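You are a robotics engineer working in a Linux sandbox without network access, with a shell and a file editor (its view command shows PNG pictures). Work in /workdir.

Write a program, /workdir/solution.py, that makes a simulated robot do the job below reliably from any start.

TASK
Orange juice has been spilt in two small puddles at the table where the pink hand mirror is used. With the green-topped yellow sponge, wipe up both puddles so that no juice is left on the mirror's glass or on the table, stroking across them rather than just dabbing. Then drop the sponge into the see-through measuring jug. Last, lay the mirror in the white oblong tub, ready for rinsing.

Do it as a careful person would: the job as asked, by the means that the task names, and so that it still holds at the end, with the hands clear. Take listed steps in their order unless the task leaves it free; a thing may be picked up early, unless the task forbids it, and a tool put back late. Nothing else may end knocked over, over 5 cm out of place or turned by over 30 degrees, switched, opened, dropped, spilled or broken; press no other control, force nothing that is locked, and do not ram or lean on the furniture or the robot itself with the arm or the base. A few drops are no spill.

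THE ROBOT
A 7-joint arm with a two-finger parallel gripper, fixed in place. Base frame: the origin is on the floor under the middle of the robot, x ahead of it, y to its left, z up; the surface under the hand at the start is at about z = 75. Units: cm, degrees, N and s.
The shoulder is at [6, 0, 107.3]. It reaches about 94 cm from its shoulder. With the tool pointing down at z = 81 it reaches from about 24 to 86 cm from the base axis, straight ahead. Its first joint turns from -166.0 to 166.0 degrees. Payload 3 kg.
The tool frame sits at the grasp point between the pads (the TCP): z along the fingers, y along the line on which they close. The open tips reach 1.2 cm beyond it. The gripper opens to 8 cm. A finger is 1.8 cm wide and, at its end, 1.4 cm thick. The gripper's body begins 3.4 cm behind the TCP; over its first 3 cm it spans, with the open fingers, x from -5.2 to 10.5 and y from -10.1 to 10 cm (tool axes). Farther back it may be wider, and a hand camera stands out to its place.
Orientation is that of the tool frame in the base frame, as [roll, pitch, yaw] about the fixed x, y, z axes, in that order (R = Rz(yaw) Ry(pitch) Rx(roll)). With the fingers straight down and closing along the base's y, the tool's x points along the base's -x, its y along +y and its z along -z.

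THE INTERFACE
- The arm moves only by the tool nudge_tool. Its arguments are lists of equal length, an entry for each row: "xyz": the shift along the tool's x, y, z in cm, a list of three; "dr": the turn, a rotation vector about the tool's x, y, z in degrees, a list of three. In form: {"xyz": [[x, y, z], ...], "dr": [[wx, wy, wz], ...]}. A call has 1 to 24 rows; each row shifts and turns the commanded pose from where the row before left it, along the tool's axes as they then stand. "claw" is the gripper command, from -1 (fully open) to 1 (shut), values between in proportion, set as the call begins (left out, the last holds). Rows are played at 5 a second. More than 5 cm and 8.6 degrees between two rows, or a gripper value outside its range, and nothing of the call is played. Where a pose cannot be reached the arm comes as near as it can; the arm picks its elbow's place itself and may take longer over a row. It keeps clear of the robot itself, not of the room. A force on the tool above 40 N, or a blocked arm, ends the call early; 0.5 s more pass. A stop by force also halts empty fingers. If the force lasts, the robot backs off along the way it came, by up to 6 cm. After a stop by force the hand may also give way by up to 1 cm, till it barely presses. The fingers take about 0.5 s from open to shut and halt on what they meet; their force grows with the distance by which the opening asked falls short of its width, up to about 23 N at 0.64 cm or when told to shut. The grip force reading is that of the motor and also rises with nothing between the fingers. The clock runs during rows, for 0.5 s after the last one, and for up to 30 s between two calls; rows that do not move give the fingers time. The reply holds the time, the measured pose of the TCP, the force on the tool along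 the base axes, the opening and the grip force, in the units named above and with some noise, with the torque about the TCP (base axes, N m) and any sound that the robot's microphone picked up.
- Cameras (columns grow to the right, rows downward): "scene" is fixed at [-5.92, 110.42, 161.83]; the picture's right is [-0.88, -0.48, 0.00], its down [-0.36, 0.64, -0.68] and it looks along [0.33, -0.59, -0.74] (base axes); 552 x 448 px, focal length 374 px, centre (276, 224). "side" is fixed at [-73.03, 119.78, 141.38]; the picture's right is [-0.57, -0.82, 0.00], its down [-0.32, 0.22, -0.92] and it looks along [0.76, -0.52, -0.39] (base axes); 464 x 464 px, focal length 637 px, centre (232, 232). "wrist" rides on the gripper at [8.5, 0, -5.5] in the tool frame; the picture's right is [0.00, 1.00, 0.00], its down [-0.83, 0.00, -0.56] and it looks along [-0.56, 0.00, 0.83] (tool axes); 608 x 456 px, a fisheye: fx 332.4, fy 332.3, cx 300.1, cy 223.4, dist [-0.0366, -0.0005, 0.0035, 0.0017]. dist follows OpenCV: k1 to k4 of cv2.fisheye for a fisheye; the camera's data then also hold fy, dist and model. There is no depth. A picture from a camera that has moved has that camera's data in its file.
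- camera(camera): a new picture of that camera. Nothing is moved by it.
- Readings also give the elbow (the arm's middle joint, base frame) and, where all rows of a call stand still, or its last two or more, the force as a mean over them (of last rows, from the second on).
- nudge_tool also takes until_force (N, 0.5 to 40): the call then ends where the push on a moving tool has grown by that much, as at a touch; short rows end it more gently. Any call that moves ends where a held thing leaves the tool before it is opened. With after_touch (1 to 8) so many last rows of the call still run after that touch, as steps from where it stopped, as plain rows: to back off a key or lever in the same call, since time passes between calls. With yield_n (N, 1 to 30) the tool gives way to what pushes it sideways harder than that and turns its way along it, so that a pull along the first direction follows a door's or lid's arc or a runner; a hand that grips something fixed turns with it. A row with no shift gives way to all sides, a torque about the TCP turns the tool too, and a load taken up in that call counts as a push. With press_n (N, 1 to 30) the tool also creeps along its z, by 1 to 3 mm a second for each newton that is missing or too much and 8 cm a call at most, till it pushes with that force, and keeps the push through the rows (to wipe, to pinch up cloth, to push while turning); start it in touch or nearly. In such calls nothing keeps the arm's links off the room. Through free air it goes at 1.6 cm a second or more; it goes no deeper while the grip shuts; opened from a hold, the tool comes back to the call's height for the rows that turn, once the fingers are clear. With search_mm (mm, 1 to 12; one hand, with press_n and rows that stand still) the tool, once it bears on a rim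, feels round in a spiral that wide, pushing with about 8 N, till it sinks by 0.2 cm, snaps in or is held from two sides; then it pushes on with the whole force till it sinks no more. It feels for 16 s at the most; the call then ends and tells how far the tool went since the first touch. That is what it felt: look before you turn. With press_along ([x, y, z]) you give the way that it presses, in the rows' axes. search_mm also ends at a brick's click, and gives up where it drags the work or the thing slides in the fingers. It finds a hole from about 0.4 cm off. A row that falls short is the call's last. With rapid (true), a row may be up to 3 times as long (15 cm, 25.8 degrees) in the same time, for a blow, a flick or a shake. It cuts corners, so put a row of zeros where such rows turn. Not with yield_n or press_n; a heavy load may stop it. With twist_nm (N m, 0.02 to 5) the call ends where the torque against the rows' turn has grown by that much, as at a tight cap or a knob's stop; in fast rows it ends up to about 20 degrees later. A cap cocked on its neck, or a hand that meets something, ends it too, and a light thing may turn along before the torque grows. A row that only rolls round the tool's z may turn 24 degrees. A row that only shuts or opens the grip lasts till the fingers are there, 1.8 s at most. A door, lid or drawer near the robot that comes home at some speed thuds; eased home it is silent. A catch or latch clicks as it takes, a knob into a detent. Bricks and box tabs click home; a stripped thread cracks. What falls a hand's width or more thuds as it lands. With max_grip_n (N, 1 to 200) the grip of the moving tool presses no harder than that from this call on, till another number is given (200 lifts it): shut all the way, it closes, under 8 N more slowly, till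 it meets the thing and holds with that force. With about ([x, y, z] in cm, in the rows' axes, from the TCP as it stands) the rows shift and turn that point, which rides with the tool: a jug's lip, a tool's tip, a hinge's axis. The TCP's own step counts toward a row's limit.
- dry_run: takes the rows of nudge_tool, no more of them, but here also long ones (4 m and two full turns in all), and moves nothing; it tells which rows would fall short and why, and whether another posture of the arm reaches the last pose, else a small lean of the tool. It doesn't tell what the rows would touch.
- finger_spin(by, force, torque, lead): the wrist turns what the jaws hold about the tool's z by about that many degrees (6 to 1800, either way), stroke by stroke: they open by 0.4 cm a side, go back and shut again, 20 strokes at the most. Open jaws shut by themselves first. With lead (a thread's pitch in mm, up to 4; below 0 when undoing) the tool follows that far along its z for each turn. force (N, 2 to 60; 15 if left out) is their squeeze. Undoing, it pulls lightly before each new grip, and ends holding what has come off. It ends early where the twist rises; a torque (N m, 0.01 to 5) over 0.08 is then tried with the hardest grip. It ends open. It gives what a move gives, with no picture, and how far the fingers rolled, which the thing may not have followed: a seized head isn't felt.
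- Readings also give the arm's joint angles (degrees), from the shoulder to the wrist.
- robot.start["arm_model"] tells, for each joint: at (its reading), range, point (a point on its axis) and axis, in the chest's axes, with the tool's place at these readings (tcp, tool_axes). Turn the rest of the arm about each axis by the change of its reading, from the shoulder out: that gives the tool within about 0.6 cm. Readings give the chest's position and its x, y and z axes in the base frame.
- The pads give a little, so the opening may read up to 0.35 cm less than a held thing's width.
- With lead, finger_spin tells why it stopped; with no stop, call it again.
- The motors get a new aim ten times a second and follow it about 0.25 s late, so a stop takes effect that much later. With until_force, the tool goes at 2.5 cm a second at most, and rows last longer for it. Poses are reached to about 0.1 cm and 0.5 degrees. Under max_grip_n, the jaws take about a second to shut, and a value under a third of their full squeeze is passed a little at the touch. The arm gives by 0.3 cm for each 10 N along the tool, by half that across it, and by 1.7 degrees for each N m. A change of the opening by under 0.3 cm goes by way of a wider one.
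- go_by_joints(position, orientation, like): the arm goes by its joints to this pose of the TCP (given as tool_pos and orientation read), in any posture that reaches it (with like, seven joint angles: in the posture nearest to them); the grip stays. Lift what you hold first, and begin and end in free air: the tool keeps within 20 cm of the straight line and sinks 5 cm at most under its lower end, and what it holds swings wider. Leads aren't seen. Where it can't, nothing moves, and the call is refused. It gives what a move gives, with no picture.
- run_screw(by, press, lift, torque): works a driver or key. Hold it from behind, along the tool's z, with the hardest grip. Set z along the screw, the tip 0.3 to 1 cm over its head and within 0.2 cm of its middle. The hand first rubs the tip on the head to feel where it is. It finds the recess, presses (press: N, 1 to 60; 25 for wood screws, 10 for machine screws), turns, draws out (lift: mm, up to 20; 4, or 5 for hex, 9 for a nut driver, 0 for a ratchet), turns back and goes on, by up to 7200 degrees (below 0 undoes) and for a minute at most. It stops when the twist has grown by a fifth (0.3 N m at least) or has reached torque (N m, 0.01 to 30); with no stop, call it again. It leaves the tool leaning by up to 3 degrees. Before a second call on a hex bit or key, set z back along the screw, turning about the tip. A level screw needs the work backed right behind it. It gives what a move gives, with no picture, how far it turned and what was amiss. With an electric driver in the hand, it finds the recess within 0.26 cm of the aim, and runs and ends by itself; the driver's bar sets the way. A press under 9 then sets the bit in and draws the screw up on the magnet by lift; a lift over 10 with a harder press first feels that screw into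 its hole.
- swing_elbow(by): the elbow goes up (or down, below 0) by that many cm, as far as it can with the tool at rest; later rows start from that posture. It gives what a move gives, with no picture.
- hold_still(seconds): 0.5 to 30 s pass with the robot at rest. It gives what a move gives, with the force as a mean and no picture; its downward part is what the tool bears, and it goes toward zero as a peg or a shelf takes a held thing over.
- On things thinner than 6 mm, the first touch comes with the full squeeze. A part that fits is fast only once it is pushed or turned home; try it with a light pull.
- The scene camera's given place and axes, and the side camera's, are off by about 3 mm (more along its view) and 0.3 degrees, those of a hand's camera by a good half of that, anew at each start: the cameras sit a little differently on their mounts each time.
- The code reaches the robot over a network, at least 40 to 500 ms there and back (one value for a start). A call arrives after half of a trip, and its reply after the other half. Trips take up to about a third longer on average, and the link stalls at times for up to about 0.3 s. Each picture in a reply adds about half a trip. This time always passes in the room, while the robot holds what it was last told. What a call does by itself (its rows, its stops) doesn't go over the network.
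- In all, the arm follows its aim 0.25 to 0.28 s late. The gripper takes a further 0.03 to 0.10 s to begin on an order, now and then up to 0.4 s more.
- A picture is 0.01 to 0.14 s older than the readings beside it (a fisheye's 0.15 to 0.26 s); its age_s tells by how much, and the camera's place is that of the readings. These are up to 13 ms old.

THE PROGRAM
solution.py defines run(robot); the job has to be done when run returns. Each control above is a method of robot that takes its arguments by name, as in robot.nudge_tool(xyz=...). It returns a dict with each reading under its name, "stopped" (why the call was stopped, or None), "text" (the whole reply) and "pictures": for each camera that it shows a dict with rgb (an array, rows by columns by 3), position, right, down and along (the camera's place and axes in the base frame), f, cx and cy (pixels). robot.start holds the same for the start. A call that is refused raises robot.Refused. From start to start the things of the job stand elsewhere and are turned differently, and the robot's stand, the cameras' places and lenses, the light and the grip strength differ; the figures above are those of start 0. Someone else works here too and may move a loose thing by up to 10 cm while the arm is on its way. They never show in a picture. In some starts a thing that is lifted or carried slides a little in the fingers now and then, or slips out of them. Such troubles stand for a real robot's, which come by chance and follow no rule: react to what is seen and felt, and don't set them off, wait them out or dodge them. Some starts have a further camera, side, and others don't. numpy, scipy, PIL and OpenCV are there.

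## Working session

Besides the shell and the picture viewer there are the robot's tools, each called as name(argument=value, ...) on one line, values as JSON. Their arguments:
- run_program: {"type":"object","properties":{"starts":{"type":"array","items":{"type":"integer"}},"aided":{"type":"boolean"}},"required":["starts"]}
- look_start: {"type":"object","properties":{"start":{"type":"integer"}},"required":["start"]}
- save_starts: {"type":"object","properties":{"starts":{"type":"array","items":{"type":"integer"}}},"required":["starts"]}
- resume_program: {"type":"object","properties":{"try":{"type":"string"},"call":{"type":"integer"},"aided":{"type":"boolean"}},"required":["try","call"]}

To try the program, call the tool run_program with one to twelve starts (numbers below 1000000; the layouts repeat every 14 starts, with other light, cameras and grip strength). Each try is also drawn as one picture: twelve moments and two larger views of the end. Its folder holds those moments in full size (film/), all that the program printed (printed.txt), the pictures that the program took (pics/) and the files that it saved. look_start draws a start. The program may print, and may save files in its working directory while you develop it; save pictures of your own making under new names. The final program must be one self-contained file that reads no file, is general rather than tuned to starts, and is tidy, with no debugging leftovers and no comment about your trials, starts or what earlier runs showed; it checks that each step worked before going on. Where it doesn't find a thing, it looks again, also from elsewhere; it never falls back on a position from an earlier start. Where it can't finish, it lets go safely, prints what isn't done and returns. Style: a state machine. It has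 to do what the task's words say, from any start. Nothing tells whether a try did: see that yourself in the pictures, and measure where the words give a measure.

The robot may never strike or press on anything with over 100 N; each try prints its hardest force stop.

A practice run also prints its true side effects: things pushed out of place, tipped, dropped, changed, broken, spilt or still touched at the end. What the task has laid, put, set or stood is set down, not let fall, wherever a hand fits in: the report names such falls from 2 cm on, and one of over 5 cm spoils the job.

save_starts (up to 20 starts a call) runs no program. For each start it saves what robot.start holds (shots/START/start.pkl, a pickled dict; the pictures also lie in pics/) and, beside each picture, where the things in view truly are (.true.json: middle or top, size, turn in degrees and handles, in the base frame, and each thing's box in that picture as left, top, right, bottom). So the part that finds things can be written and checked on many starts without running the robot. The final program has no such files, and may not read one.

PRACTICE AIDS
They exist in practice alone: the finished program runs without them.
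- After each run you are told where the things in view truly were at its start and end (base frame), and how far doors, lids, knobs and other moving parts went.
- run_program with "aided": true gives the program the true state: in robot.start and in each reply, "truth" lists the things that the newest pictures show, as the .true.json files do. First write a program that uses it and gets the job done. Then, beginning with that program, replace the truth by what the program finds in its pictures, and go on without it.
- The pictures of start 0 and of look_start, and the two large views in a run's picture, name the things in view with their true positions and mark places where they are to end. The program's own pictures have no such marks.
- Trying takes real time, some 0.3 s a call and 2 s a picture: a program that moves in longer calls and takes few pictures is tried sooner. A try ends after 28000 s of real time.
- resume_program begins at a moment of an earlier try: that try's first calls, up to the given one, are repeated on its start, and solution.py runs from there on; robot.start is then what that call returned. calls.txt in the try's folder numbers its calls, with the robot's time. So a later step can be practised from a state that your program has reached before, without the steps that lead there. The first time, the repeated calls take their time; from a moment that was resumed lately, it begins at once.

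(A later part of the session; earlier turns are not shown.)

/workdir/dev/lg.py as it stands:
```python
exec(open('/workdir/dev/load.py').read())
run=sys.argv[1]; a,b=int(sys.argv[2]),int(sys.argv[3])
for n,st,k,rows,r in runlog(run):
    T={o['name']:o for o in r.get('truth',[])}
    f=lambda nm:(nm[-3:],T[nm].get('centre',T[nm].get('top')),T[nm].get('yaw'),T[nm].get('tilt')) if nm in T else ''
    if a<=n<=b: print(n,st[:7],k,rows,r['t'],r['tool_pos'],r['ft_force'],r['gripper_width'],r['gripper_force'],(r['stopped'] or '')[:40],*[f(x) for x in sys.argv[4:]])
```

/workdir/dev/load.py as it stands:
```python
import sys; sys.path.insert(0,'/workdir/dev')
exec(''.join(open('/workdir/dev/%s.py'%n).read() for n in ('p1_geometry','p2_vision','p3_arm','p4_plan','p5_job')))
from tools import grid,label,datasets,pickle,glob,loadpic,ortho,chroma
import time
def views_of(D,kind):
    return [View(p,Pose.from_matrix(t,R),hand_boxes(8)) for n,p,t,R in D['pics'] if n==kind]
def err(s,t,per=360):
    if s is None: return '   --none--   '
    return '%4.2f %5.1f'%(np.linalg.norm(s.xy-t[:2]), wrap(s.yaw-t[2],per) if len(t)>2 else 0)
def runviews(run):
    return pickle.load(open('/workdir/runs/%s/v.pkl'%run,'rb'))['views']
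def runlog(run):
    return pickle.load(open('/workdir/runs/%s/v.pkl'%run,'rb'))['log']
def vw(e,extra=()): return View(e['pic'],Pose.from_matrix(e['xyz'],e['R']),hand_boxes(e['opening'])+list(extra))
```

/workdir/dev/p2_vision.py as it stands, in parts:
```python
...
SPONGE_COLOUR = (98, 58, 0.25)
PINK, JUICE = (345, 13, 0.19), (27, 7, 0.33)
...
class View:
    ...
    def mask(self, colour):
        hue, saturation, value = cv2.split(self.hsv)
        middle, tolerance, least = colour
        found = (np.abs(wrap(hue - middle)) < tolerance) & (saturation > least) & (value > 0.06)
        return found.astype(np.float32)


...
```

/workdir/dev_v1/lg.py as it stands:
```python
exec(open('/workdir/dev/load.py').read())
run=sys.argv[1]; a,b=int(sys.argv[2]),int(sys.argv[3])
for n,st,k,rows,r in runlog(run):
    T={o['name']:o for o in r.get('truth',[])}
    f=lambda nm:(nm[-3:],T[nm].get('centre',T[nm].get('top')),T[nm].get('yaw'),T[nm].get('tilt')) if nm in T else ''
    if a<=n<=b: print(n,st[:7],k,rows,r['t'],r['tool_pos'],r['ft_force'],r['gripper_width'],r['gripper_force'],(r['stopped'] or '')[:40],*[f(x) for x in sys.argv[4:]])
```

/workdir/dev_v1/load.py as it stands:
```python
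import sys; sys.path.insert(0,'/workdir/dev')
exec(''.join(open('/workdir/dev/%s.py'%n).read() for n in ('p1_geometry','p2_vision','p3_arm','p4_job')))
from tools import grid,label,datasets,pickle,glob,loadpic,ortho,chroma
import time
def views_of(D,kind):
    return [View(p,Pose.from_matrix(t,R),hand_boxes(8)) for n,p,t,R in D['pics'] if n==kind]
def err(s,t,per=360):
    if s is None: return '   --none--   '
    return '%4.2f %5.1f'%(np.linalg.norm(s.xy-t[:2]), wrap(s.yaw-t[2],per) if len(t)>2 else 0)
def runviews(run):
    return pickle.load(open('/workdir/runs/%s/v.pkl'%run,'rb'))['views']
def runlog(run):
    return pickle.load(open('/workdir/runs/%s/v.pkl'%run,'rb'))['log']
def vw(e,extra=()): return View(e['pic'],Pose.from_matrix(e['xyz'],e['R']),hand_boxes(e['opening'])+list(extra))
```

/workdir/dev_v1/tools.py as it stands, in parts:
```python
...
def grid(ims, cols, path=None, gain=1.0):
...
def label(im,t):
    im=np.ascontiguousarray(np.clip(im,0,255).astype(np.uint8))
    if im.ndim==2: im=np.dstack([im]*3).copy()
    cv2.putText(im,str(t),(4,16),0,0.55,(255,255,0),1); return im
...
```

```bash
        for _ in range(3):
            last = head_of(self.at["mirror"])
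            view = self.look_aside(last)
            seen = find_mirror([view], last, 18)
            self.at["mirror"] = seen or self.locate("mirror")
            head = head_of(self.at["mirror"])
            self.suspect(head)
            if seen and np.linalg.norm(head - last) < 2:
                return view, head
        raise Setback("the mirror doesn't stay put")

    def juice_round(self, view, centre, on_glass):
        """Points at which juice shows in this view, and also in a second one from elsewhere."""
        def traces_in(picture):
            if on_glass:
                return find_traces(picture, centre, GLASS_RADIUS, TABLE + MIRROR_THICK)
            traces = find_traces(picture, centre, 10, TABLE)
            return traces[mirror_distance(self.at["mirror"].to_local(traces)) > 1]

        first = traces_in(view)
        if not len(first):
            return first
        second = traces_in(self.look_aside(centre, turn=35))
        return second[KDTree(first).query(second)[0] < 0.6]

    def suspect(self, place):
        if all(np.linalg.norm(place - known) > 3 for known in self.maybe_wet):
            self.maybe_wet.append(place)

    def sponge_sits_well(self):
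        if self.seat is None:
            return False
        along, down, pitch = self.seat
        return abs(along) < 1.5 and down < 1.0 and abs(pitch) < 7

    def swinging_mirror(self):
        """Points wherever the held mirror may hang, since it can turn between the fingers."""
        return [part for droop in (40, 65, 90) for part in held_mirror_parts(self.seat[0], droop)]

    # ---- handling

    def travel(self, goal, **options):
        step = 3 if self.held == "mirror" else LONGEST_STEP
        self.arm.move(self.plan.route(goal), step=step, **options)

    def descend(self, grip, opening, beyond=0.0):
        """Bring the fingers down round a thing, and that far beyond to feel for the table."""
        self.arm.move([grip.backed(9.5)], claw=claw_for(opening))
        self.arm.move([grip.backed(1.5)], step=0.5, until_force=4)
        if gap(self.arm.pose, grip.backed(1.5)) < 0.8:
            self.arm.move([grip.backed(-beyond)], step=0.3, until_force=3)
        if abs(grip.to_local(self.arm.pose.xyz)[2]) > 0.6:
            raise Setback("the fingers met something on their way down")

    def take(self, name, parts, way_up):
        self.held, self.plan.load, self.way_down = name, np.vstack(parts), way_up[::-1]
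        self.check_hold()
        self.arm.move(way_up[1:], step=2.5)

    def check_hold(self):
        if self.held and (self.arm.opening < 0.8 or self.arm.reading["gripper_force"] < 1.0):
            name = self.held
            self.note_release(self.arm.pose.xyz[:2])
            raise Setback(f"the {name} isn't in the fingers")

    def note_release(self, place):
        self.at[self.held] = replace(self.at[self.held], xy=place)
        self.held, self.plan.load = None, NO_LOAD

    def let_go(self, opening, place):
        self.note_release(place)
        self.arm.set_opening(opening)

    def stroke(self, poses, press, step):
        """Touch the sponge down at the first pose and wipe through the others with that force."""
        self.travel(poses[0].backed(3))
        self.arm.move([poses[0].backed(1.2)], step=2)
        self.arm.move([poses[0].backed(-1)], step=0.2, until_force=2.5)
        self.arm.stand(6, press_n=press)
        for pose in poses[1:]:
            self.arm.move([self.arm.pose.at(pose.xyz)], step=step, press_n=press)
        self.arm.move([self.arm.pose.backed(3)], step=2)


def run(robot):
    Job(robot).run()
EOF
rm dev/p4_job.py
python3 - <<'EOF'
p=open('/workdir/dev/p1_geometry.py').read()
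p=p.replace('from scipy.spatial.transform','from scipy.spatial import KDTree\nfrom scipy.spatial.transform')
open('/workdir/dev/p1_geometry.py','w').write(p)
v=open('/workdir/dev/p2_vision.py').read()
v=v.replace('''    """The puddle on the table, as a Spot whose size is its radius."""
    patch''','''    """The puddle on the table, as a Spot whose size is its radius."""
    if mirror is None:
        return None
    patch''')
open('/workdir/dev/p2_vision.py','w').write(v)
l=open('/workdir/dev/load.py').read().replace("'p4_job'","'p4_plan','p5_job'")
open('/workdir/dev/load.py','w').write(l)
EOF
cat > dev/mk.sh <<'EOF'
#!/bin/bash
cd /workdir; cat dev/p1_geometry.py dev/p2_vision.py dev/p3_arm.py dev/p4_plan.py dev/p5_job.py "$@" > solution.py; python3 -m py_compile solution.py && rm -rf __pycache__
EOF
cat > dev/dbg.py <<'EOF'


# ---- development overlay
import pickle as _pk, traceback as _tb
_LOG=[]; _VIEWS=[]; _OUT=[]; _N=[0]; _ST=['']; _LAST={}
_print=print
def _say(*a): _OUT.append('%4d '%_N[0]+' '.join(map(str,a)))
def print(*a): _say(*a); _print(_N[0],*[str(x)[:150] for x in a])
def _wrap_state(n):
    f=getattr(Job,n)
    def g(self,*a,**k):
        _say('>> %s t=%.0f'%(n,self.arm.reading['t'])); _ST[0]=n
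        if n=='rest_sponge': print('rest',self.seat and _r1(self.seat))
        return f(self,*a,**k)
    setattr(Job,n,g)
for _s in State:
    if _s is not State.DONE: _wrap_state(_s.name.lower())
class _Spy:
    def __init__(s,r): s._r=r; s.Refused=r.Refused; s.start=r.start
    def __getattr__(s,n):
        f=getattr(s._r,n)
        def g(**k):
            _N[0]+=1
            r=f(**k)
            if n=='camera': s.pic=r['pictures'][k['camera']]
            if n=='nudge_tool':
                _LOG.append((_N[0],_ST[0],{a:b for a,b in k.items() if a not in('xyz','dr')},len(k['xyz']),{a:b for a,b in r.items() if a!='pictures'}))
                t=[l[:90] for l in r['text'].split('\n') if 'reach' in l or 'sound' in l or 'heard' in l]
                if (r['stopped'] and 'until_force' not in k) or t: _say('   call',(r['stopped'] or '')[:60],t,r['tool_pos'],r['gripper_width'],r['gripper_force'])
                for o in r.get('truth',[]) or []:
                    if 'centre' in o and o['name'] in('sponge','hand mirror','measuring jug','soaking tub'):
                        c=np.array(o['centre']); b=_LAST.get(o['name']); _LAST[o['name']]=c
                        if b is not None and np.linalg.norm(c-b)>1 and abs(c[2]-b[2])<0.3 and np.linalg.norm(c-r['tool_pos'])>4 and (c[2]<77 or o['name'] in('measuring jug','soaking tub')):
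                            print('MOVED',o['name'],b,c,_ST[0],'d%.0f'%np.linalg.norm(b-r['tool_pos']))
            return r
        return g
_look=Arm.look
def _look2(self,*a,**k):
    v=_look(self,*a,**k); _VIEWS.append(dict(n=_N[0],state=_ST[0],pic=self.robot.pic,xyz=self.pose.xyz,R=self.pose.matrix,opening=self.opening,truth=self.reading.get('truth'))); return v
Arm.look=_look2
def _after(C,n,fn):
    f=getattr(C,n)
    def g(self,*a,**k):
        r=f(self,*a,**k); fn(self,r,*a); return r
    setattr(C,n,g)
_r1=lambda x:np.round(x,1).tolist()
_P=lambda p:'%s h%.0f l%.0f r%.0f'%(_r1(p.xyz),p.heading,p.lean,p.roll)
_after(Job,'search',lambda s,r,*a:_say('   found',{k:(_r1(v.xy),round(v.yaw)) for k,v in s.at.items()}))
_after(Job,'locate',lambda s,r,n:_say('   located',n,_r1(r.xy),round(r.yaw),r.size))
_after(Job,'look',lambda s,r:s.held and _say('   seat',s.seat and _r1(s.seat),s.arm.opening,s.arm.reading['gripper_force']))
_after(Planner,'sponge_grip',lambda s,r:_say('   grip',_P(r),_r1(s.clearances(r.to_base(hand_points(8))))))
_after(Planner,'mirror_grip',lambda s,r:_say('   grip',_P(r)))
_after(Planner,'stroke_ends',lambda s,r,*a:_say('   strokes',_P(r[0]),_r1(r[1].xyz)))
_after(Planner,'above_jug',lambda s,r,*a:_say('   drop',_P(r)))
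_after(Planner,'laying',lambda s,r,*a:_say('   lay',_P(r[1]),'->',_P(r[-1])))
def _spyfn(n,fmt):
    f=globals()[n]
    def g(*a,**k):
        r=f(*a,**k); _say('  ',n,fmt(r,*a)); return r
    globals()[n]=g
_spyfn('find_traces',lambda r,v,c,reach,z:(reach,len(r),_r1(c),len(r) and _r1(r.mean(0))))
_spyfn('find_tub',lambda r,*a:r and (_r1(r.xy),round(r.yaw)))
def run(robot):
    try: Job(_Spy(robot)).run()
    except Exception: _print(_tb.format_exc()[-900:])
    open('log.txt','w').write('\n'.join(_OUT)+'\n')
    _pk.dump(dict(views=_VIEWS,log=_LOG),open('v.pkl','wb'))
EOF
dev/mk.sh dev/dbg.py && cat > tmp/t1.py <<'EOF'
exec(open('/workdir/dev/load.py').read())
for run in ('013_start0','013_start6','013_start2'):
    n=0
    for e in runviews(run):
        v=vw(e); tool=Pose.from_matrix(e['xyz'],e['R'])
        if 2.4<e['opening']<2.8: print(run,e['n'],np.round(find_held_mirror(v,tool),1))
        if not 4.2<e['opening']<4.6 or e['state']=='lay_mirror': continue
        n+=1
        if n<4: print(run,e['n'],np.round(find_held_sponge(v,tool,SPONGE),1))
for tub in (Spot(np.array([86.3,32.5]),66),Spot(np.array([25.3,85.4]),129),Spot(np.array([52.2,55]),62)):
    t0=time.time()
    for skew in (0,-5,5):
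        w=laying_way(tub,skew,-7.6,55); print(skew,np.round(w[-1].xyz,1),np.round([w[-1].lean,w[-1].roll]))
    print(time.time()-t0)
    for p in w: print('   ',np.round(tub.to_local(p.xyz),1),round(p.xyz[2],1),round(p.lean),round(p.roll))
EOF
OMP_NUM_THREADS=1 python3 tmp/t1.py
```

```text
013_start0 33 [0.1 0.2 3.3]
013_start0 36 [0.3 0.2 2. ]
013_start0 51 [0.2 0.2 2.3]
013_start0 143 [-8.7 67.3]
013_start0 148 [-9.2 67.7]
013_start0 151 [-9.2 68. ]
013_start0 154 [-9.  66.6]
013_start0 158 [-8.7 69.1]
013_start6 33 [0.  0.2 2. ]
013_start6 36 [-0.   0.3  0.9]
013_start6 51 [-0.1  0.3  2.7]
013_start6 142 [-9.4 84.2]
013_start6 146 [-10.5  91.2]
013_start6 149 [-10.3  90.2]
013_start6 152 [-10.1  88.7]
013_start6 156 [-9.8 87.9]
013_start2 34 [ -2.8   2.7 -15. ]
013_start2 37 [ -2.9   2.7 -14.1]
013_start2 52 [ -2.8   2.7 -16.5]
0 [83.2 26.3 80.1] [ 4. -4.]
-5 [82.2 26.6 79.8] [ 3. -3.]
5 [84.1 25.9 80.5] [ 5. -6.]
0.16992998123168945
    [-3.5  1.7] 104.5 9 -11
    [-3.5  1.2] 95.1 7 -9
    [-6.8  0.3] 94.7 4 -5
    [-10.   -0.3] 93.7 1 -2
    [-12.9  -0.7] 92.1 0 0
    [-15.5  -0.8] 90.0 0 0
    [-11.7  -1. ] 87.4 0 0
    [-5.5 -0.2] 84.6 6 -7
    [-6.7 -0.6] 81.2 5 -6
    [-6.9 -0.7] 80.5 5 -6
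0 [29.1 79.6 80.6] [ 6. -8.]
-5 [27.9 79.3 82.4] [ 5. -6.]
5 [29.7 80.3 81.1] [  6. -10.]
0.3286097049713135
    [-3.5  2.3] 104.4 8 -14
    [-3.5  1.7] 95.0 7 -11
    [-6.8  1. ] 94.6 4 -8
    [-10.    0.4] 93.6 3 -5
    [-12.9  -0.3] 92.1 1 -2
    [-15.5  -0.8] 90.0 0 0
    [-11.7  -0.4] 87.4 2 -4
    [-5.5  0.3] 84.5 6 -10
    [-6.6 -0.1] 81.7 6 -10
    [-6.8 -0.2] 81.1 6 -10
0 [48.9 48.8 79.4] [ 0. -0.]
-5 [47.9 49.3 79.4] [ 0. -0.]
5 [49.9 48.2 79.4] [ 0. -0.]
0.03603863716125488
    [-3.5 -0.7] 104.8 0 0
    [-3.5 -0.7] 95.3 0 0
    [-6.8 -0.7] 94.8 0 0
    [-10.   -0.7] 93.7 0 0
    [-12.9  -0.7] 92.1 0 0
    [-15.5  -0.8] 90.0 0 0
    [-11.7  -1. ] 87.4 0 0
    [-5.5 -1.1] 84.5 0 0
    [-6.9 -1.2] 80.1 0 0
    [-7.1 -1.2] 79.4 0 0
```

run_program(starts=[0,1,2,6,9,11,13], aided=true)

```text
start 0: the program ran to its end; ended at 271 s after 183 calls; force stops 0; side effects: none; picture: runs/018_start0/film.png
truly, at the start (base frame, cm): sponge middle [26.4, 56.1, 76.6]; measuring jug middle [47.3, 61.1, 82.2], turned -111.0 degrees; hand mirror middle [5.0, 61.5, 75.6], turned -45.0 degrees; soaking tub top [25.3, 85.4, 75.3], turned 129.0 degrees
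truly, at the end (base frame, cm): sponge middle [47.6, 62.4, 80.1]; measuring jug middle [47.3, 61.1, 82.2], turned -111.0 degrees; hand mirror middle [25.7, 85.2, 76.0], turned 126.0 degrees; soaking tub top [25.3, 85.4, 75.3], turned 129.0 degrees; soaking tub middle [25.3, 85.4, 78.7], turned 129.0 degrees; lilac hairbrush middle [6.8, 93.0, 76.4], turned 48.0 degrees; plastic cup middle [7.4, 106.4, 80.0], turned -45.0 degrees; centre table drawer middle [14.9, 56.6, 61.8], slid to 0.0 (shut 0.0, open 34.4)
truly, parts that move: centre table drawer slides from 0 (shut) to 344 (open) mm: 0 at the start, 0 to 0 on the way, 0 at the end; top right table drawer slides from 0 (shut) to 344 (open) mm: 0 at the start, 0 to 0 on the way, 0 at the end; middle right table drawer slides from 0 (shut) to 344 (open) mm: 0 at the start, 0 to 0 on the way, 0 at the end
183 The job is done.

start 1: the program ran to its end; ended at 299 s after 173 calls; force stops 0; side effects: none; picture: runs/018_start1/film.png
truly, at the start (base frame, cm): sponge middle [54.6, 0.6, 76.6]; measuring jug middle [51.5, -17.1, 82.2], turned 160.0 degrees; hand mirror middle [47.0, 30.0, 75.6], turned -90.0 degrees; soaking tub top [72.2, 29.6, 75.3], turned 59.0 degrees
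truly, at the end (base frame, cm): sponge middle [52.6, -17.8, 80.1]; measuring jug middle [51.5, -17.1, 82.2], turned 160.0 degrees; hand mirror middle [71.5, 28.9, 76.0], turned 61.0 degrees; soaking tub top [72.2, 29.6, 75.3], turned 59.0 degrees; soaking tub middle [72.2, 29.6, 78.7], turned 59.0 degrees; lilac hairbrush middle [70.6, 51.0, 76.4], turned 3.0 degrees; plastic cup middle [80.5, 60.0, 80.0], turned -90.0 degrees
truly, parts that move: top right table drawer slides from 0 (shut) to 344 (open) mm: 0 at the start, 0 to 0 on the way, 0 at the end
173 The job is done.

start 2: the program ran to its end; ended at 389 s after 307 calls; force stops 0; side effects: none; picture: runs/018_start2/film.png
truly, at the start (base frame, cm): sponge middle [57.4, 13.8, 76.6]; measuring jug middle [41.8, -18.2, 82.2], turned 6.0 degrees; hand mirror middle [42.0, 35.0, 75.6], turned -90.0 degrees; soaking tub top [77.4, 20.1, 75.3], turned 42.0 degrees
truly, at the end (base frame, cm): sponge middle [40.0, -18.6, 80.1]; measuring jug middle [41.8, -18.2, 82.2], turned 6.0 degrees; hand mirror middle [76.0, 18.4, 76.0], turned 42.0 degrees; soaking tub top [76.9, 19.5, 75.3], turned 42.0 degrees; soaking tub middle [76.9, 19.5, 78.7], turned 42.0 degrees; flat hair tangle middle [76.7, -9.5, 78.2]; round hair tangle middle [80.6, -8.8, 78.2]; mint hairbrush middle [72.6, -9.8, 76.4], turned 6.0 degrees; long hair tangle middle [77.4, -21.7, 78.2]; pink hairbrush middle [72.9, -21.8, 76.4], turned -5.0 degrees; small hair tangle middle [81.6, -22.6, 78.2]
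truly, parts that move: top right table drawer slides from 0 (shut) to 344 (open) mm: 0 at the start, 0 to 0 on the way, 0 at the end
47 rest None
206 Setback in laying the mirror in the tub: the mirror doesn't lie in the tub.
225 Setback in taking the mirror: the fingers met something on their way down.
245 Setback in taking the mirror: the fingers met something on their way down.
265 Setback in taking the mirror: the fingers met something on their way down.
285 Setback in taking the mirror: the fingers met something on their way down.
305 Setback in taking the mirror: the fingers met something on their way down.
307 Not done: laying the mirror in the tub.

start 6: the program ran to its end; ended at 259 s after 169 calls; force stops 1, the hardest at 40 N; side effects: none; picture: runs/018_start6/film.png
truly, at the start (base frame, cm): sponge middle [55.5, 21.7, 76.6]; measuring jug middle [34.9, -11.0, 82.2], turned -16.0 degrees; hand mirror middle [40.7, 36.2, 75.6], turned 94.0 degrees; soaking tub top [86.3, 32.5, 75.3], turned 66.0 degrees; flat hair tangle middle [76.7, -9.5, 78.2]; mint hairbrush middle [72.6, -9.8, 76.4], turned 6.0 degrees
truly, at the end (base frame, cm): sponge middle [33.4, -10.3, 80.1]; measuring jug middle [34.9, -11.0, 82.2], turned -16.0 degrees; hand mirror middle [84.8, 31.3, 76.0], turned 61.0 degrees; soaking tub top [86.2, 32.2, 75.3], turned 66.0 degrees; soaking tub middle [86.2, 32.2, 78.7], turned 66.0 degrees; lilac hairbrush middle [65.6, 56.0, 76.4], turned 3.0 degrees; plastic cup middle [75.5, 65.0, 80.0], turned -90.0 degrees; round hair tangle middle [80.6, -8.8, 78.2]; flat hair tangle middle [76.7, -9.5, 78.2]
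truly, parts that move: centre table drawer slides from 0 (shut) to 344 (open) mm: 0 at the start, 0 to 0 on the way, 0 at the end; top right table drawer slides from 0 (shut) to 344 (open) mm: 0 at the start, 0 to 0 on the way, 0 at the end
169 The job is done.

start 9: the program ran to its end; ended at 684 s after 473 calls; force stops 0; side effects: none; picture: runs/018_start9/film.png
truly, at the start (base frame, cm): sponge middle [26.1, 66.4, 76.6]; measuring jug middle [50.8, 27.1, 82.2], turned 108.0 degrees; hand mirror middle [8.5, 58.0, 75.6], turned -45.0 degrees; soaking tub top [55.9, 71.3, 75.3], turned 112.0 degrees
truly, at the end (base frame, cm): sponge middle [50.2, 25.8, 80.1]; measuring jug middle [50.8, 27.1, 82.2], turned 108.0 degrees; hand mirror middle [54.9, 71.3, 76.0], turned 106.0 degrees; soaking tub top [55.9, 71.3, 75.3], turned 112.0 degrees; soaking tub middle [55.9, 71.3, 78.7], turned 112.0 degrees; flat hair tangle middle [64.5, 51.0, 78.2]; round hair tangle middle [66.7, 54.3, 78.2]; mint hairbrush middle [61.8, 48.0, 76.4], turned 51.0 degrees; long hair tangle middle [73.6, 42.9, 78.2]; small hair tangle middle [77.2, 45.3, 78.2]; pink hairbrush middle [70.5, 39.7, 76.4], turned 40.0 degrees
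truly, parts that move: centre table drawer slides from 0 (shut) to 344 (open) mm: 0 at the start, 0 to 0 on the way, 0 at the end; top left table drawer slides from 0 (shut) to 344 (open) mm: 0 at the start, 0 to 0 on the way, 0 at the end; top right table drawer slides from 0 (shut) to 344 (open) mm: 0 at the start, 0 to 0 on the way, 0 at the end
125 rest [-0.1, 1.2, 14.7]
148 rest [-0.3, 1.4, 14.9]
171 rest [-0.3, 1.4, 15.6]
194 rest [-0.2, 1.2, 15.3]
217 rest [-0.1, 1.2, 15.2]
240 rest [-0.2, 1.2, 14.7]
263 rest [-0.2, 1.1, 14.9]
286 rest [-0.2, 1.3, 15.9]
309 rest [-0.2, 1.2, 15.8]
332 rest [-0.1, 1.3, 14.7]
355 rest [-0.2, 1.3, 14.2]
378 rest [-0.1, 1.2, 14.7]
435 Setback in taking the mirror: the mirror isn't in the fingers.
473 The job is done.

start 11: the program ran to its end; ended at 307 s after 201 calls; force stops 0; side effects: none; picture: runs/018_start11/film.png
truly, at the start (base frame, cm): sponge middle [35.9, 68.0, 76.6]; measuring jug middle [41.9, 15.4, 82.2], turned -163.0 degrees; hand mirror middle [12.0, 54.4, 75.6], turned -45.0 degrees; soaking tub top [52.2, 55.0, 75.3], turned 62.0 degrees
truly, at the end (base frame, cm): sponge middle [42.8, 16.1, 80.1]; measuring jug middle [41.9, 15.4, 82.2], turned -163.0 degrees; hand mirror middle [51.6, 54.0, 76.0], turned 62.0 degrees; soaking tub top [52.2, 55.0, 75.3], turned 62.0 degrees; soaking tub middle [52.2, 55.0, 78.7], turned 62.0 degrees; flat hair tangle middle [68.0, 47.5, 78.2]; round hair tangle middle [70.3, 50.7, 78.2]; mint hairbrush middle [65.3, 44.4, 76.4], turned 51.0 degrees; long hair tangle middle [77.2, 39.4, 78.2]; small hair tangle middle [80.7, 41.7, 78.2]; pink hairbrush middle [74.1, 36.1, 76.4], turned 40.0 degrees
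truly, parts that move: centre table drawer slides from 0 (shut) to 344 (open) mm: 0 at the start, 0 to 0 on the way, 0 at the end; top left table drawer slides from 0 (shut) to 344 (open) mm: 0 at the start, 0 to 0 on the way, 0 at the end; top right table drawer slides from 0 (shut) to 344 (open) mm: 0 at the start, 0 to 0 on the way, 0 at the end; middle left table drawer slides from 0 (shut) to 344 (open) mm: 0 at the start, 0 to 0 on the way, 0 at the end
163 MOVED hand mirror [12.  54.5 75.6] [ 5.4 56.3 75.6] fetch_mirror d7
164 Setback in taking the mirror: the fingers met something on their way down.
201 The job is done.

start 13: the program ran to its end; ended at 662 s after 483 calls; force stops 0; side effects: none; picture: runs/018_start13/film.png
truly, at the start (base frame, cm): sponge middle [30.9, 53.4, 76.6]; measuring jug middle [38.4, 23.6, 82.2], turned -79.0 degrees; hand mirror middle [9.3, 59.3, 75.6], turned 146.0 degrees; soaking tub top [46.1, 66.2, 75.3], turned -62.0 degrees
truly, at the end (base frame, cm): sponge middle [38.1, 25.1, 80.1]; measuring jug middle [38.4, 23.6, 82.2], turned -79.0 degrees; hand mirror middle [46.7, 65.2, 76.0], turned 119.0 degrees; soaking tub top [46.1, 66.2, 75.3], turned -62.0 degrees; soaking tub middle [46.1, 66.2, 78.7], turned -62.0 degrees; flat hair tangle middle [64.5, 51.0, 78.2]; round hair tangle middle [66.7, 54.3, 78.2]; mint hairbrush middle [61.8, 48.0, 76.4], turned 51.0 degrees; long hair tangle middle [73.6, 43.0, 78.2]; pink hairbrush middle [70.5, 39.7, 76.4], turned 40.0 degrees; small hair tangle middle [77.2, 45.3, 78.2]
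truly, parts that move: centre table drawer slides from 0 (shut) to 344 (open) mm: 0 at the start, 0 to 0 on the way, 0 at the end; top right table drawer slides from 0 (shut) to 344 (open) mm: 0 at the start, 0 to 0 on the way, 0 at the end; top left table drawer slides from 0 (shut) to 344 (open) mm: 0 at the start, 0 to 0 on the way, 0 at the end; middle left table drawer slides from 0 (shut) to 344 (open) mm: 0 at the start, 0 to 0 on the way, 0 at the end
136 rest [-0.1, 0.9, 10.5]
167 rest [-0.2, 1.0, 10.7]
198 rest [-0.1, 1.0, 10.9]
229 rest [-0.1, 0.9, 11.1]
260 rest [-0.3, 1.0, 7.8]
291 rest [-0.2, 0.9, 12.1]
322 rest [-0.2, 0.8, 10.8]
353 rest [-0.2, 0.8, 11.3]
384 rest [-0.2, 1.1, 10.6]
448 Setback in taking the mirror: the mirror isn't in the fingers.
483 The job is done.
```

```bash
cd /workdir && sed -n 1,75p runs/018_start9/log.txt | cut -c1-150; echo; tail -32 runs/018_start9/log.txt | cut -c1-170; python3 dev/lg.py 018_start6 150 170 'hand mirror' | cut -c1-200; tail -12 runs/018_start6/log.txt | cut -c1-170
cat > tmp/t4.py <<'EOF'
exec(open('/workdir/dev/load.py').read())
ims=[]
for run,ns in (('018_start9',(36,120,125)),('018_start13',(131,136)),('018_start2',(47,206))):
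    for e in runviews(run):
        if e['n'] in ns or (e['n']+1 in ns and e['n'] not in ns):
            v=vw(e); im=np.clip(v.rgb*(120/v.rgb.mean()),0,255).astype(np.uint8).copy()
            m=v.mask(PINK if e['n']>200 else SPONGE_COLOUR).astype(np.uint8)
            cv2.drawContours(im,cv2.findContours(m,cv2.RETR_LIST,cv2.CHAIN_APPROX_NONE)[0],-1,(255,0,0),1)
            ims.append(label(im,'%s %d'%(run,e['n'])))
grid(ims,3,'/workdir/tmp/a.png')
EOF
python3 tmp/t4.py
```

```text
   0 >> survey t=0
  26    found {'sponge': ([25.9, 65.9], 133), 'mirror': ([8.4, 57.6], 315), 'jug': ([50.8, 25.3], 0), 'tub': ([55.8, 71.2], 112), 'puddle': ([21.6, 41
  26 >> fetch_sponge t=21
  30    located sponge [25.9, 66.0] 133 (9.5, 6.5, 3.3)
  31    grip [25.9, 66.0, 77.2] h133 l0 r0 [11.6, 26.6]
  35    grip [26.2, 66.2, 77.2] h133 l0 r0 [11.2, 26.7]
  40 >> wipe_glass t=51
  44    seat [0.1, 0.4, 0.3] 4.5 6.0
  45    strokes [17.0, 52.8, 78.8] h83 l0 r0 [8.0, 53.9, 78.8]
  57 >> wipe_glass t=79
  61    seat [0.1, 0.4, -1.5] 4.51 5.6
  62    strokes [17.0, 52.8, 78.9] h83 l0 r0 [8.0, 53.9, 78.9]
  74 >> wipe_glass t=107
  78    seat [0.1, 0.4, -0.6] 4.5 6.1
  79    strokes [17.1, 52.8, 78.9] h83 l0 r0 [8.1, 53.9, 78.9]
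  91 >> wipe_glass t=135
  95    seat [0.1, 0.5, -0.6] 4.51 6.0
  95    find_traces (5.3, 0, [12.6, 53.4], 0)
  95 >> wipe_table t=139
  99    seat [0.1, 0.4, -1.5] 4.51 6.0
 100    strokes [27.1, 42.5, 77.7] h99 l0 r0 [16.2, 40.7, 77.7]
 113 >> wipe_table t=169
 117    seat [0.0, 0.4, -0.3] 4.52 5.5
 117    find_traces (10, 0, [21.6, 41.6], 0)
 117 >> wipe_table t=172
 121    seat [0.0, 0.4, -0.1] 4.52 5.8
 121    find_traces (10, 0, [12.6, 53.4], 0)
 121 >> drop_sponge t=175
 125    seat [-0.1, 1.2, 14.7] 4.52 5.9
 125    located jug [50.7, 25.4] 0 ()
 125 >> rest_sponge t=180
 125 rest [-0.1, 1.2, 14.7]
 130 >> fetch_sponge t=191
 134    located sponge [26.1, 65.4] 43 (9.5, 6.5, 3.3)
 135    grip [26.1, 65.4, 77.2] h43 l0 r0 [15.7, 26.5]
 139    grip [25.9, 65.6, 77.2] h42 l0 r0 [16.0, 26.8]
 144 >> drop_sponge t=207
 148    seat [-0.3, 1.4, 14.9] 4.51 5.9
 148    located jug [50.7, 25.3] 0 ()
 148 >> rest_sponge t=212
 148 rest [-0.3, 1.4, 14.9]
 153 >> fetch_sponge t=223
 157    located sponge [25.9, 65.8] 44 (9.5, 6.5, 3.3)
 158    grip [25.9, 65.8, 77.2] h44 l0 r0 [15.7, 26.9]
 162    grip [25.7, 66.0, 77.2] h43 l0 r0 [15.9, 27.2]
 167 >> drop_sponge t=240
 171    seat [-0.3, 1.4, 15.6] 4.47 6.1
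 171    located jug [50.8, 25.4] 0 ()
 171 >> rest_sponge t=244
 171 rest [-0.3, 1.4, 15.6]
 176 >> fetch_sponge t=256
 180    located sponge [26.0, 65.9] 44 (9.5, 6.5, 3.3)
 181    grip [26.0, 65.9, 77.2] h44 l0 r0 [15.5, 26.9]
 185    grip [25.8, 66.1, 77.2] h43 l0 r0 [15.6, 27.2]
 190 >> drop_sponge t=272
 194    seat [-0.2, 1.2, 15.3] 4.52 5.9
 194    located jug [50.7, 25.4] 0 ()
 194 >> rest_sponge t=277
 194 rest [-0.2, 1.2, 15.3]
 199 >> fetch_sponge t=288
 203    located sponge [26.1, 65.8] 44 (9.5, 6.5, 3.3)
 204    grip [26.1, 65.8, 77.2] h44 l0 r0 [15.4, 26.8]
 208    grip [26.0, 65.9, 77.2] h44 l0 r0 [15.5, 27.0]
 213 >> drop_sponge t=304
 217    seat [-0.1, 1.2, 15.2] 4.48 6.1
 217    located jug [50.8, 25.3] 0 ()
 217 >> rest_sponge t=308
 217 rest [-0.1, 1.2, 15.2]
 222 >> fetch_sponge t=319
 226    located sponge [26.1, 65.8] 44 (9.5, 6.5, 3.3)
 227    grip [26.1, 65.8, 77.2] h44 l0 r0 [15.4, 26.9]
 231    grip [25.9, 66.0, 77.2] h43 l0 r0 [15.7, 27.2]
 236 >> drop_sponge t=336
 240    seat [-0.2, 1.2, 14.7] 4.51 5.8
 240    located jug [50.8, 25.4] 0 ()

 378    seat [-0.1, 1.2, 14.7] 4.48 5.8
 378    located jug [50.8, 25.4] 0 ()
 378 >> rest_sponge t=535
 378 rest [-0.1, 1.2, 14.7]
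 383 >> fetch_sponge t=545
 387    located sponge [26.1, 65.6] 44 (9.5, 6.5, 3.3)
 388    grip [26.1, 65.6, 77.2] h44 l0 r0 [15.4, 26.6]
 392    grip [25.9, 65.7, 77.2] h43 l0 r0 [15.7, 26.8]
 397 >> drop_sponge t=562
 401    seat [-0.2, 0.3, 0.5] 4.54 5.5
 401    located jug [50.7, 25.4] 0 ()
 402    drop [51.1, 24.7, 99.7] h-60 l-75 r0
 405    seat [-0.2, 0.5, 1.1] 4.54 5.8
 407    call  ['heard: thud'] [51.3, 24.48, 94.76] 8.0 0.0
 412 >> fetch_mirror t=586
 420    located tub [55.7, 71.0] 111 ()
 424    located mirror [8.5, 57.6] 316 ()
 425    grip [3.1, 62.9, 76.2] h316 l0 r0
 430    grip [2.9, 63.3, 76.2] h315 l0 r0
 435    call stopped in row 10: the held thing left the tool; the command [] [6.91, 59.46, 90.12] 0.0 20.3
 435 Setback in taking the mirror: the mirror isn't in the fingers.
 435 >> back_off t=619
 436 >> fetch_mirror t=621
 445    located tub [55.7, 71.1] 112 ()
 449    located mirror [8.8, 57.3] 316 ()
 450    grip [3.3, 62.6, 76.2] h316 l0 r0
 455    grip [3.2, 63.1, 76.2] h316 l0 r0
 460 >> lay_mirror t=660
 464    seat [-7.7, 24.2] 2.61 29.1
 464    find_tub ([56.2, 70.8], 112)
 465    lay [55.0, 67.0, 95.2] h107 l6 r-8 -> [56.9, 63.9, 80.0] h107 l3 r-5
 473 The job is done.
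153 fetch_m {'claw': -0.3999999999999999} 1 226.7 [41.28, 28.85, 85.74] [1.1, 0.6, -0.1] 5.59 0.1  ('ror', [40.7, 36.2, 75.6], 94.0, 0)
154 fetch_m {'until_force': 4} 16 230.7 [41.12, 28.78, 77.76] [0.1, 0.3, 1.0] 5.59 0.1  ('ror', [40.7, 36.2, 75.6], 94.0, 0)
155 fetch_m {'until_force': 3} 7 232.8 [41.11, 28.76, 76.22] [0.4, -0.2, 0.1] 5.59 0.0 stopped in row 7: the force on the tool  ('ror', [40.7, 36.2, 75.6], 94.0, 0)
156 fetch_m {'claw': 1.0} 4 234.6 [41.12, 28.77, 76.23] [0.2, 0.2, 0.4] 2.55 26.2  ('ror', [40.7, 36.2, 75.6], 94.0, 0)
157 fetch_m {} 13 237.9 [40.86, 34.33, 97.69] [-0.1, -0.3, -1.8] 2.57 26.0  ('ror', [40.8, 35.1, 89.0], 94.0, 78)
158 lay_mir {} 16 242.6 [77.84, 25.57, 104.87] [-0.1, -0.4, -1.1] 2.58 26.6  ('ror', [77.6, 25.1, 96.0], 67.0, 86)
162 lay_mir {} 24 250.8 [81.62, 25.09, 80.03] [0.5, 0.5, -0.2] 2.52 26.3  ('ror', [84.9, 31.2, 77.8], 62.0, 9)
163 lay_mir {'until_force': 5} 2 252.6 [81.59, 25.01, 79.38] [0.9, -0.1, -0.6] 2.52 25.9  ('ror', [84.9, 31.2, 77.4], 62.0, 7)
164 lay_mir {'claw': -0.050000000000000044} 4 254.3 [81.59, 25.0, 79.39] [0.0, 0.2, -0.9] 4.23 0.1  ('ror', [84.8, 31.3, 76.0], 61.0, 0)
165 lay_mir {} 4 255.7 [81.64, 24.9, 87.53] [0.1, 0.0, -0.9] 4.23 0.0  ('ror', [84.8, 31.3, 76.0], 61.0, 0)
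167 lay_mir {} 6 257.8 [76.44, 27.98, 101.8] [-0.7, 0.4, -0.1] 4.23 0.1  ('ror', [84.8, 31.3, 76.0], 61.0, 0)
 128    seat None 4.41 5.9
 130    call  ['heard: thud'] [33.08, -11.11, 94.68] 8.0 0.0
 135 >> fetch_mirror t=207
 143    located tub [86.2, 31.9] 65 ()
 147    located mirror [40.6, 36.1] 94 ()
 148    grip [41.1, 28.5, 76.2] h94 l0 r0
 152    grip [41.2, 28.8, 76.2] h94 l0 r0
 157 >> lay_mirror t=238
 160    seat [-8.8, 87.1] 2.58 25.9
 160    find_tub ([86.0, 31.6], 65)
 161    lay [83.2, 29.4, 96.3] h60 l7 r-6 -> [81.6, 25.0, 79.4] h60 l0 r-0
 169 The job is done.
```

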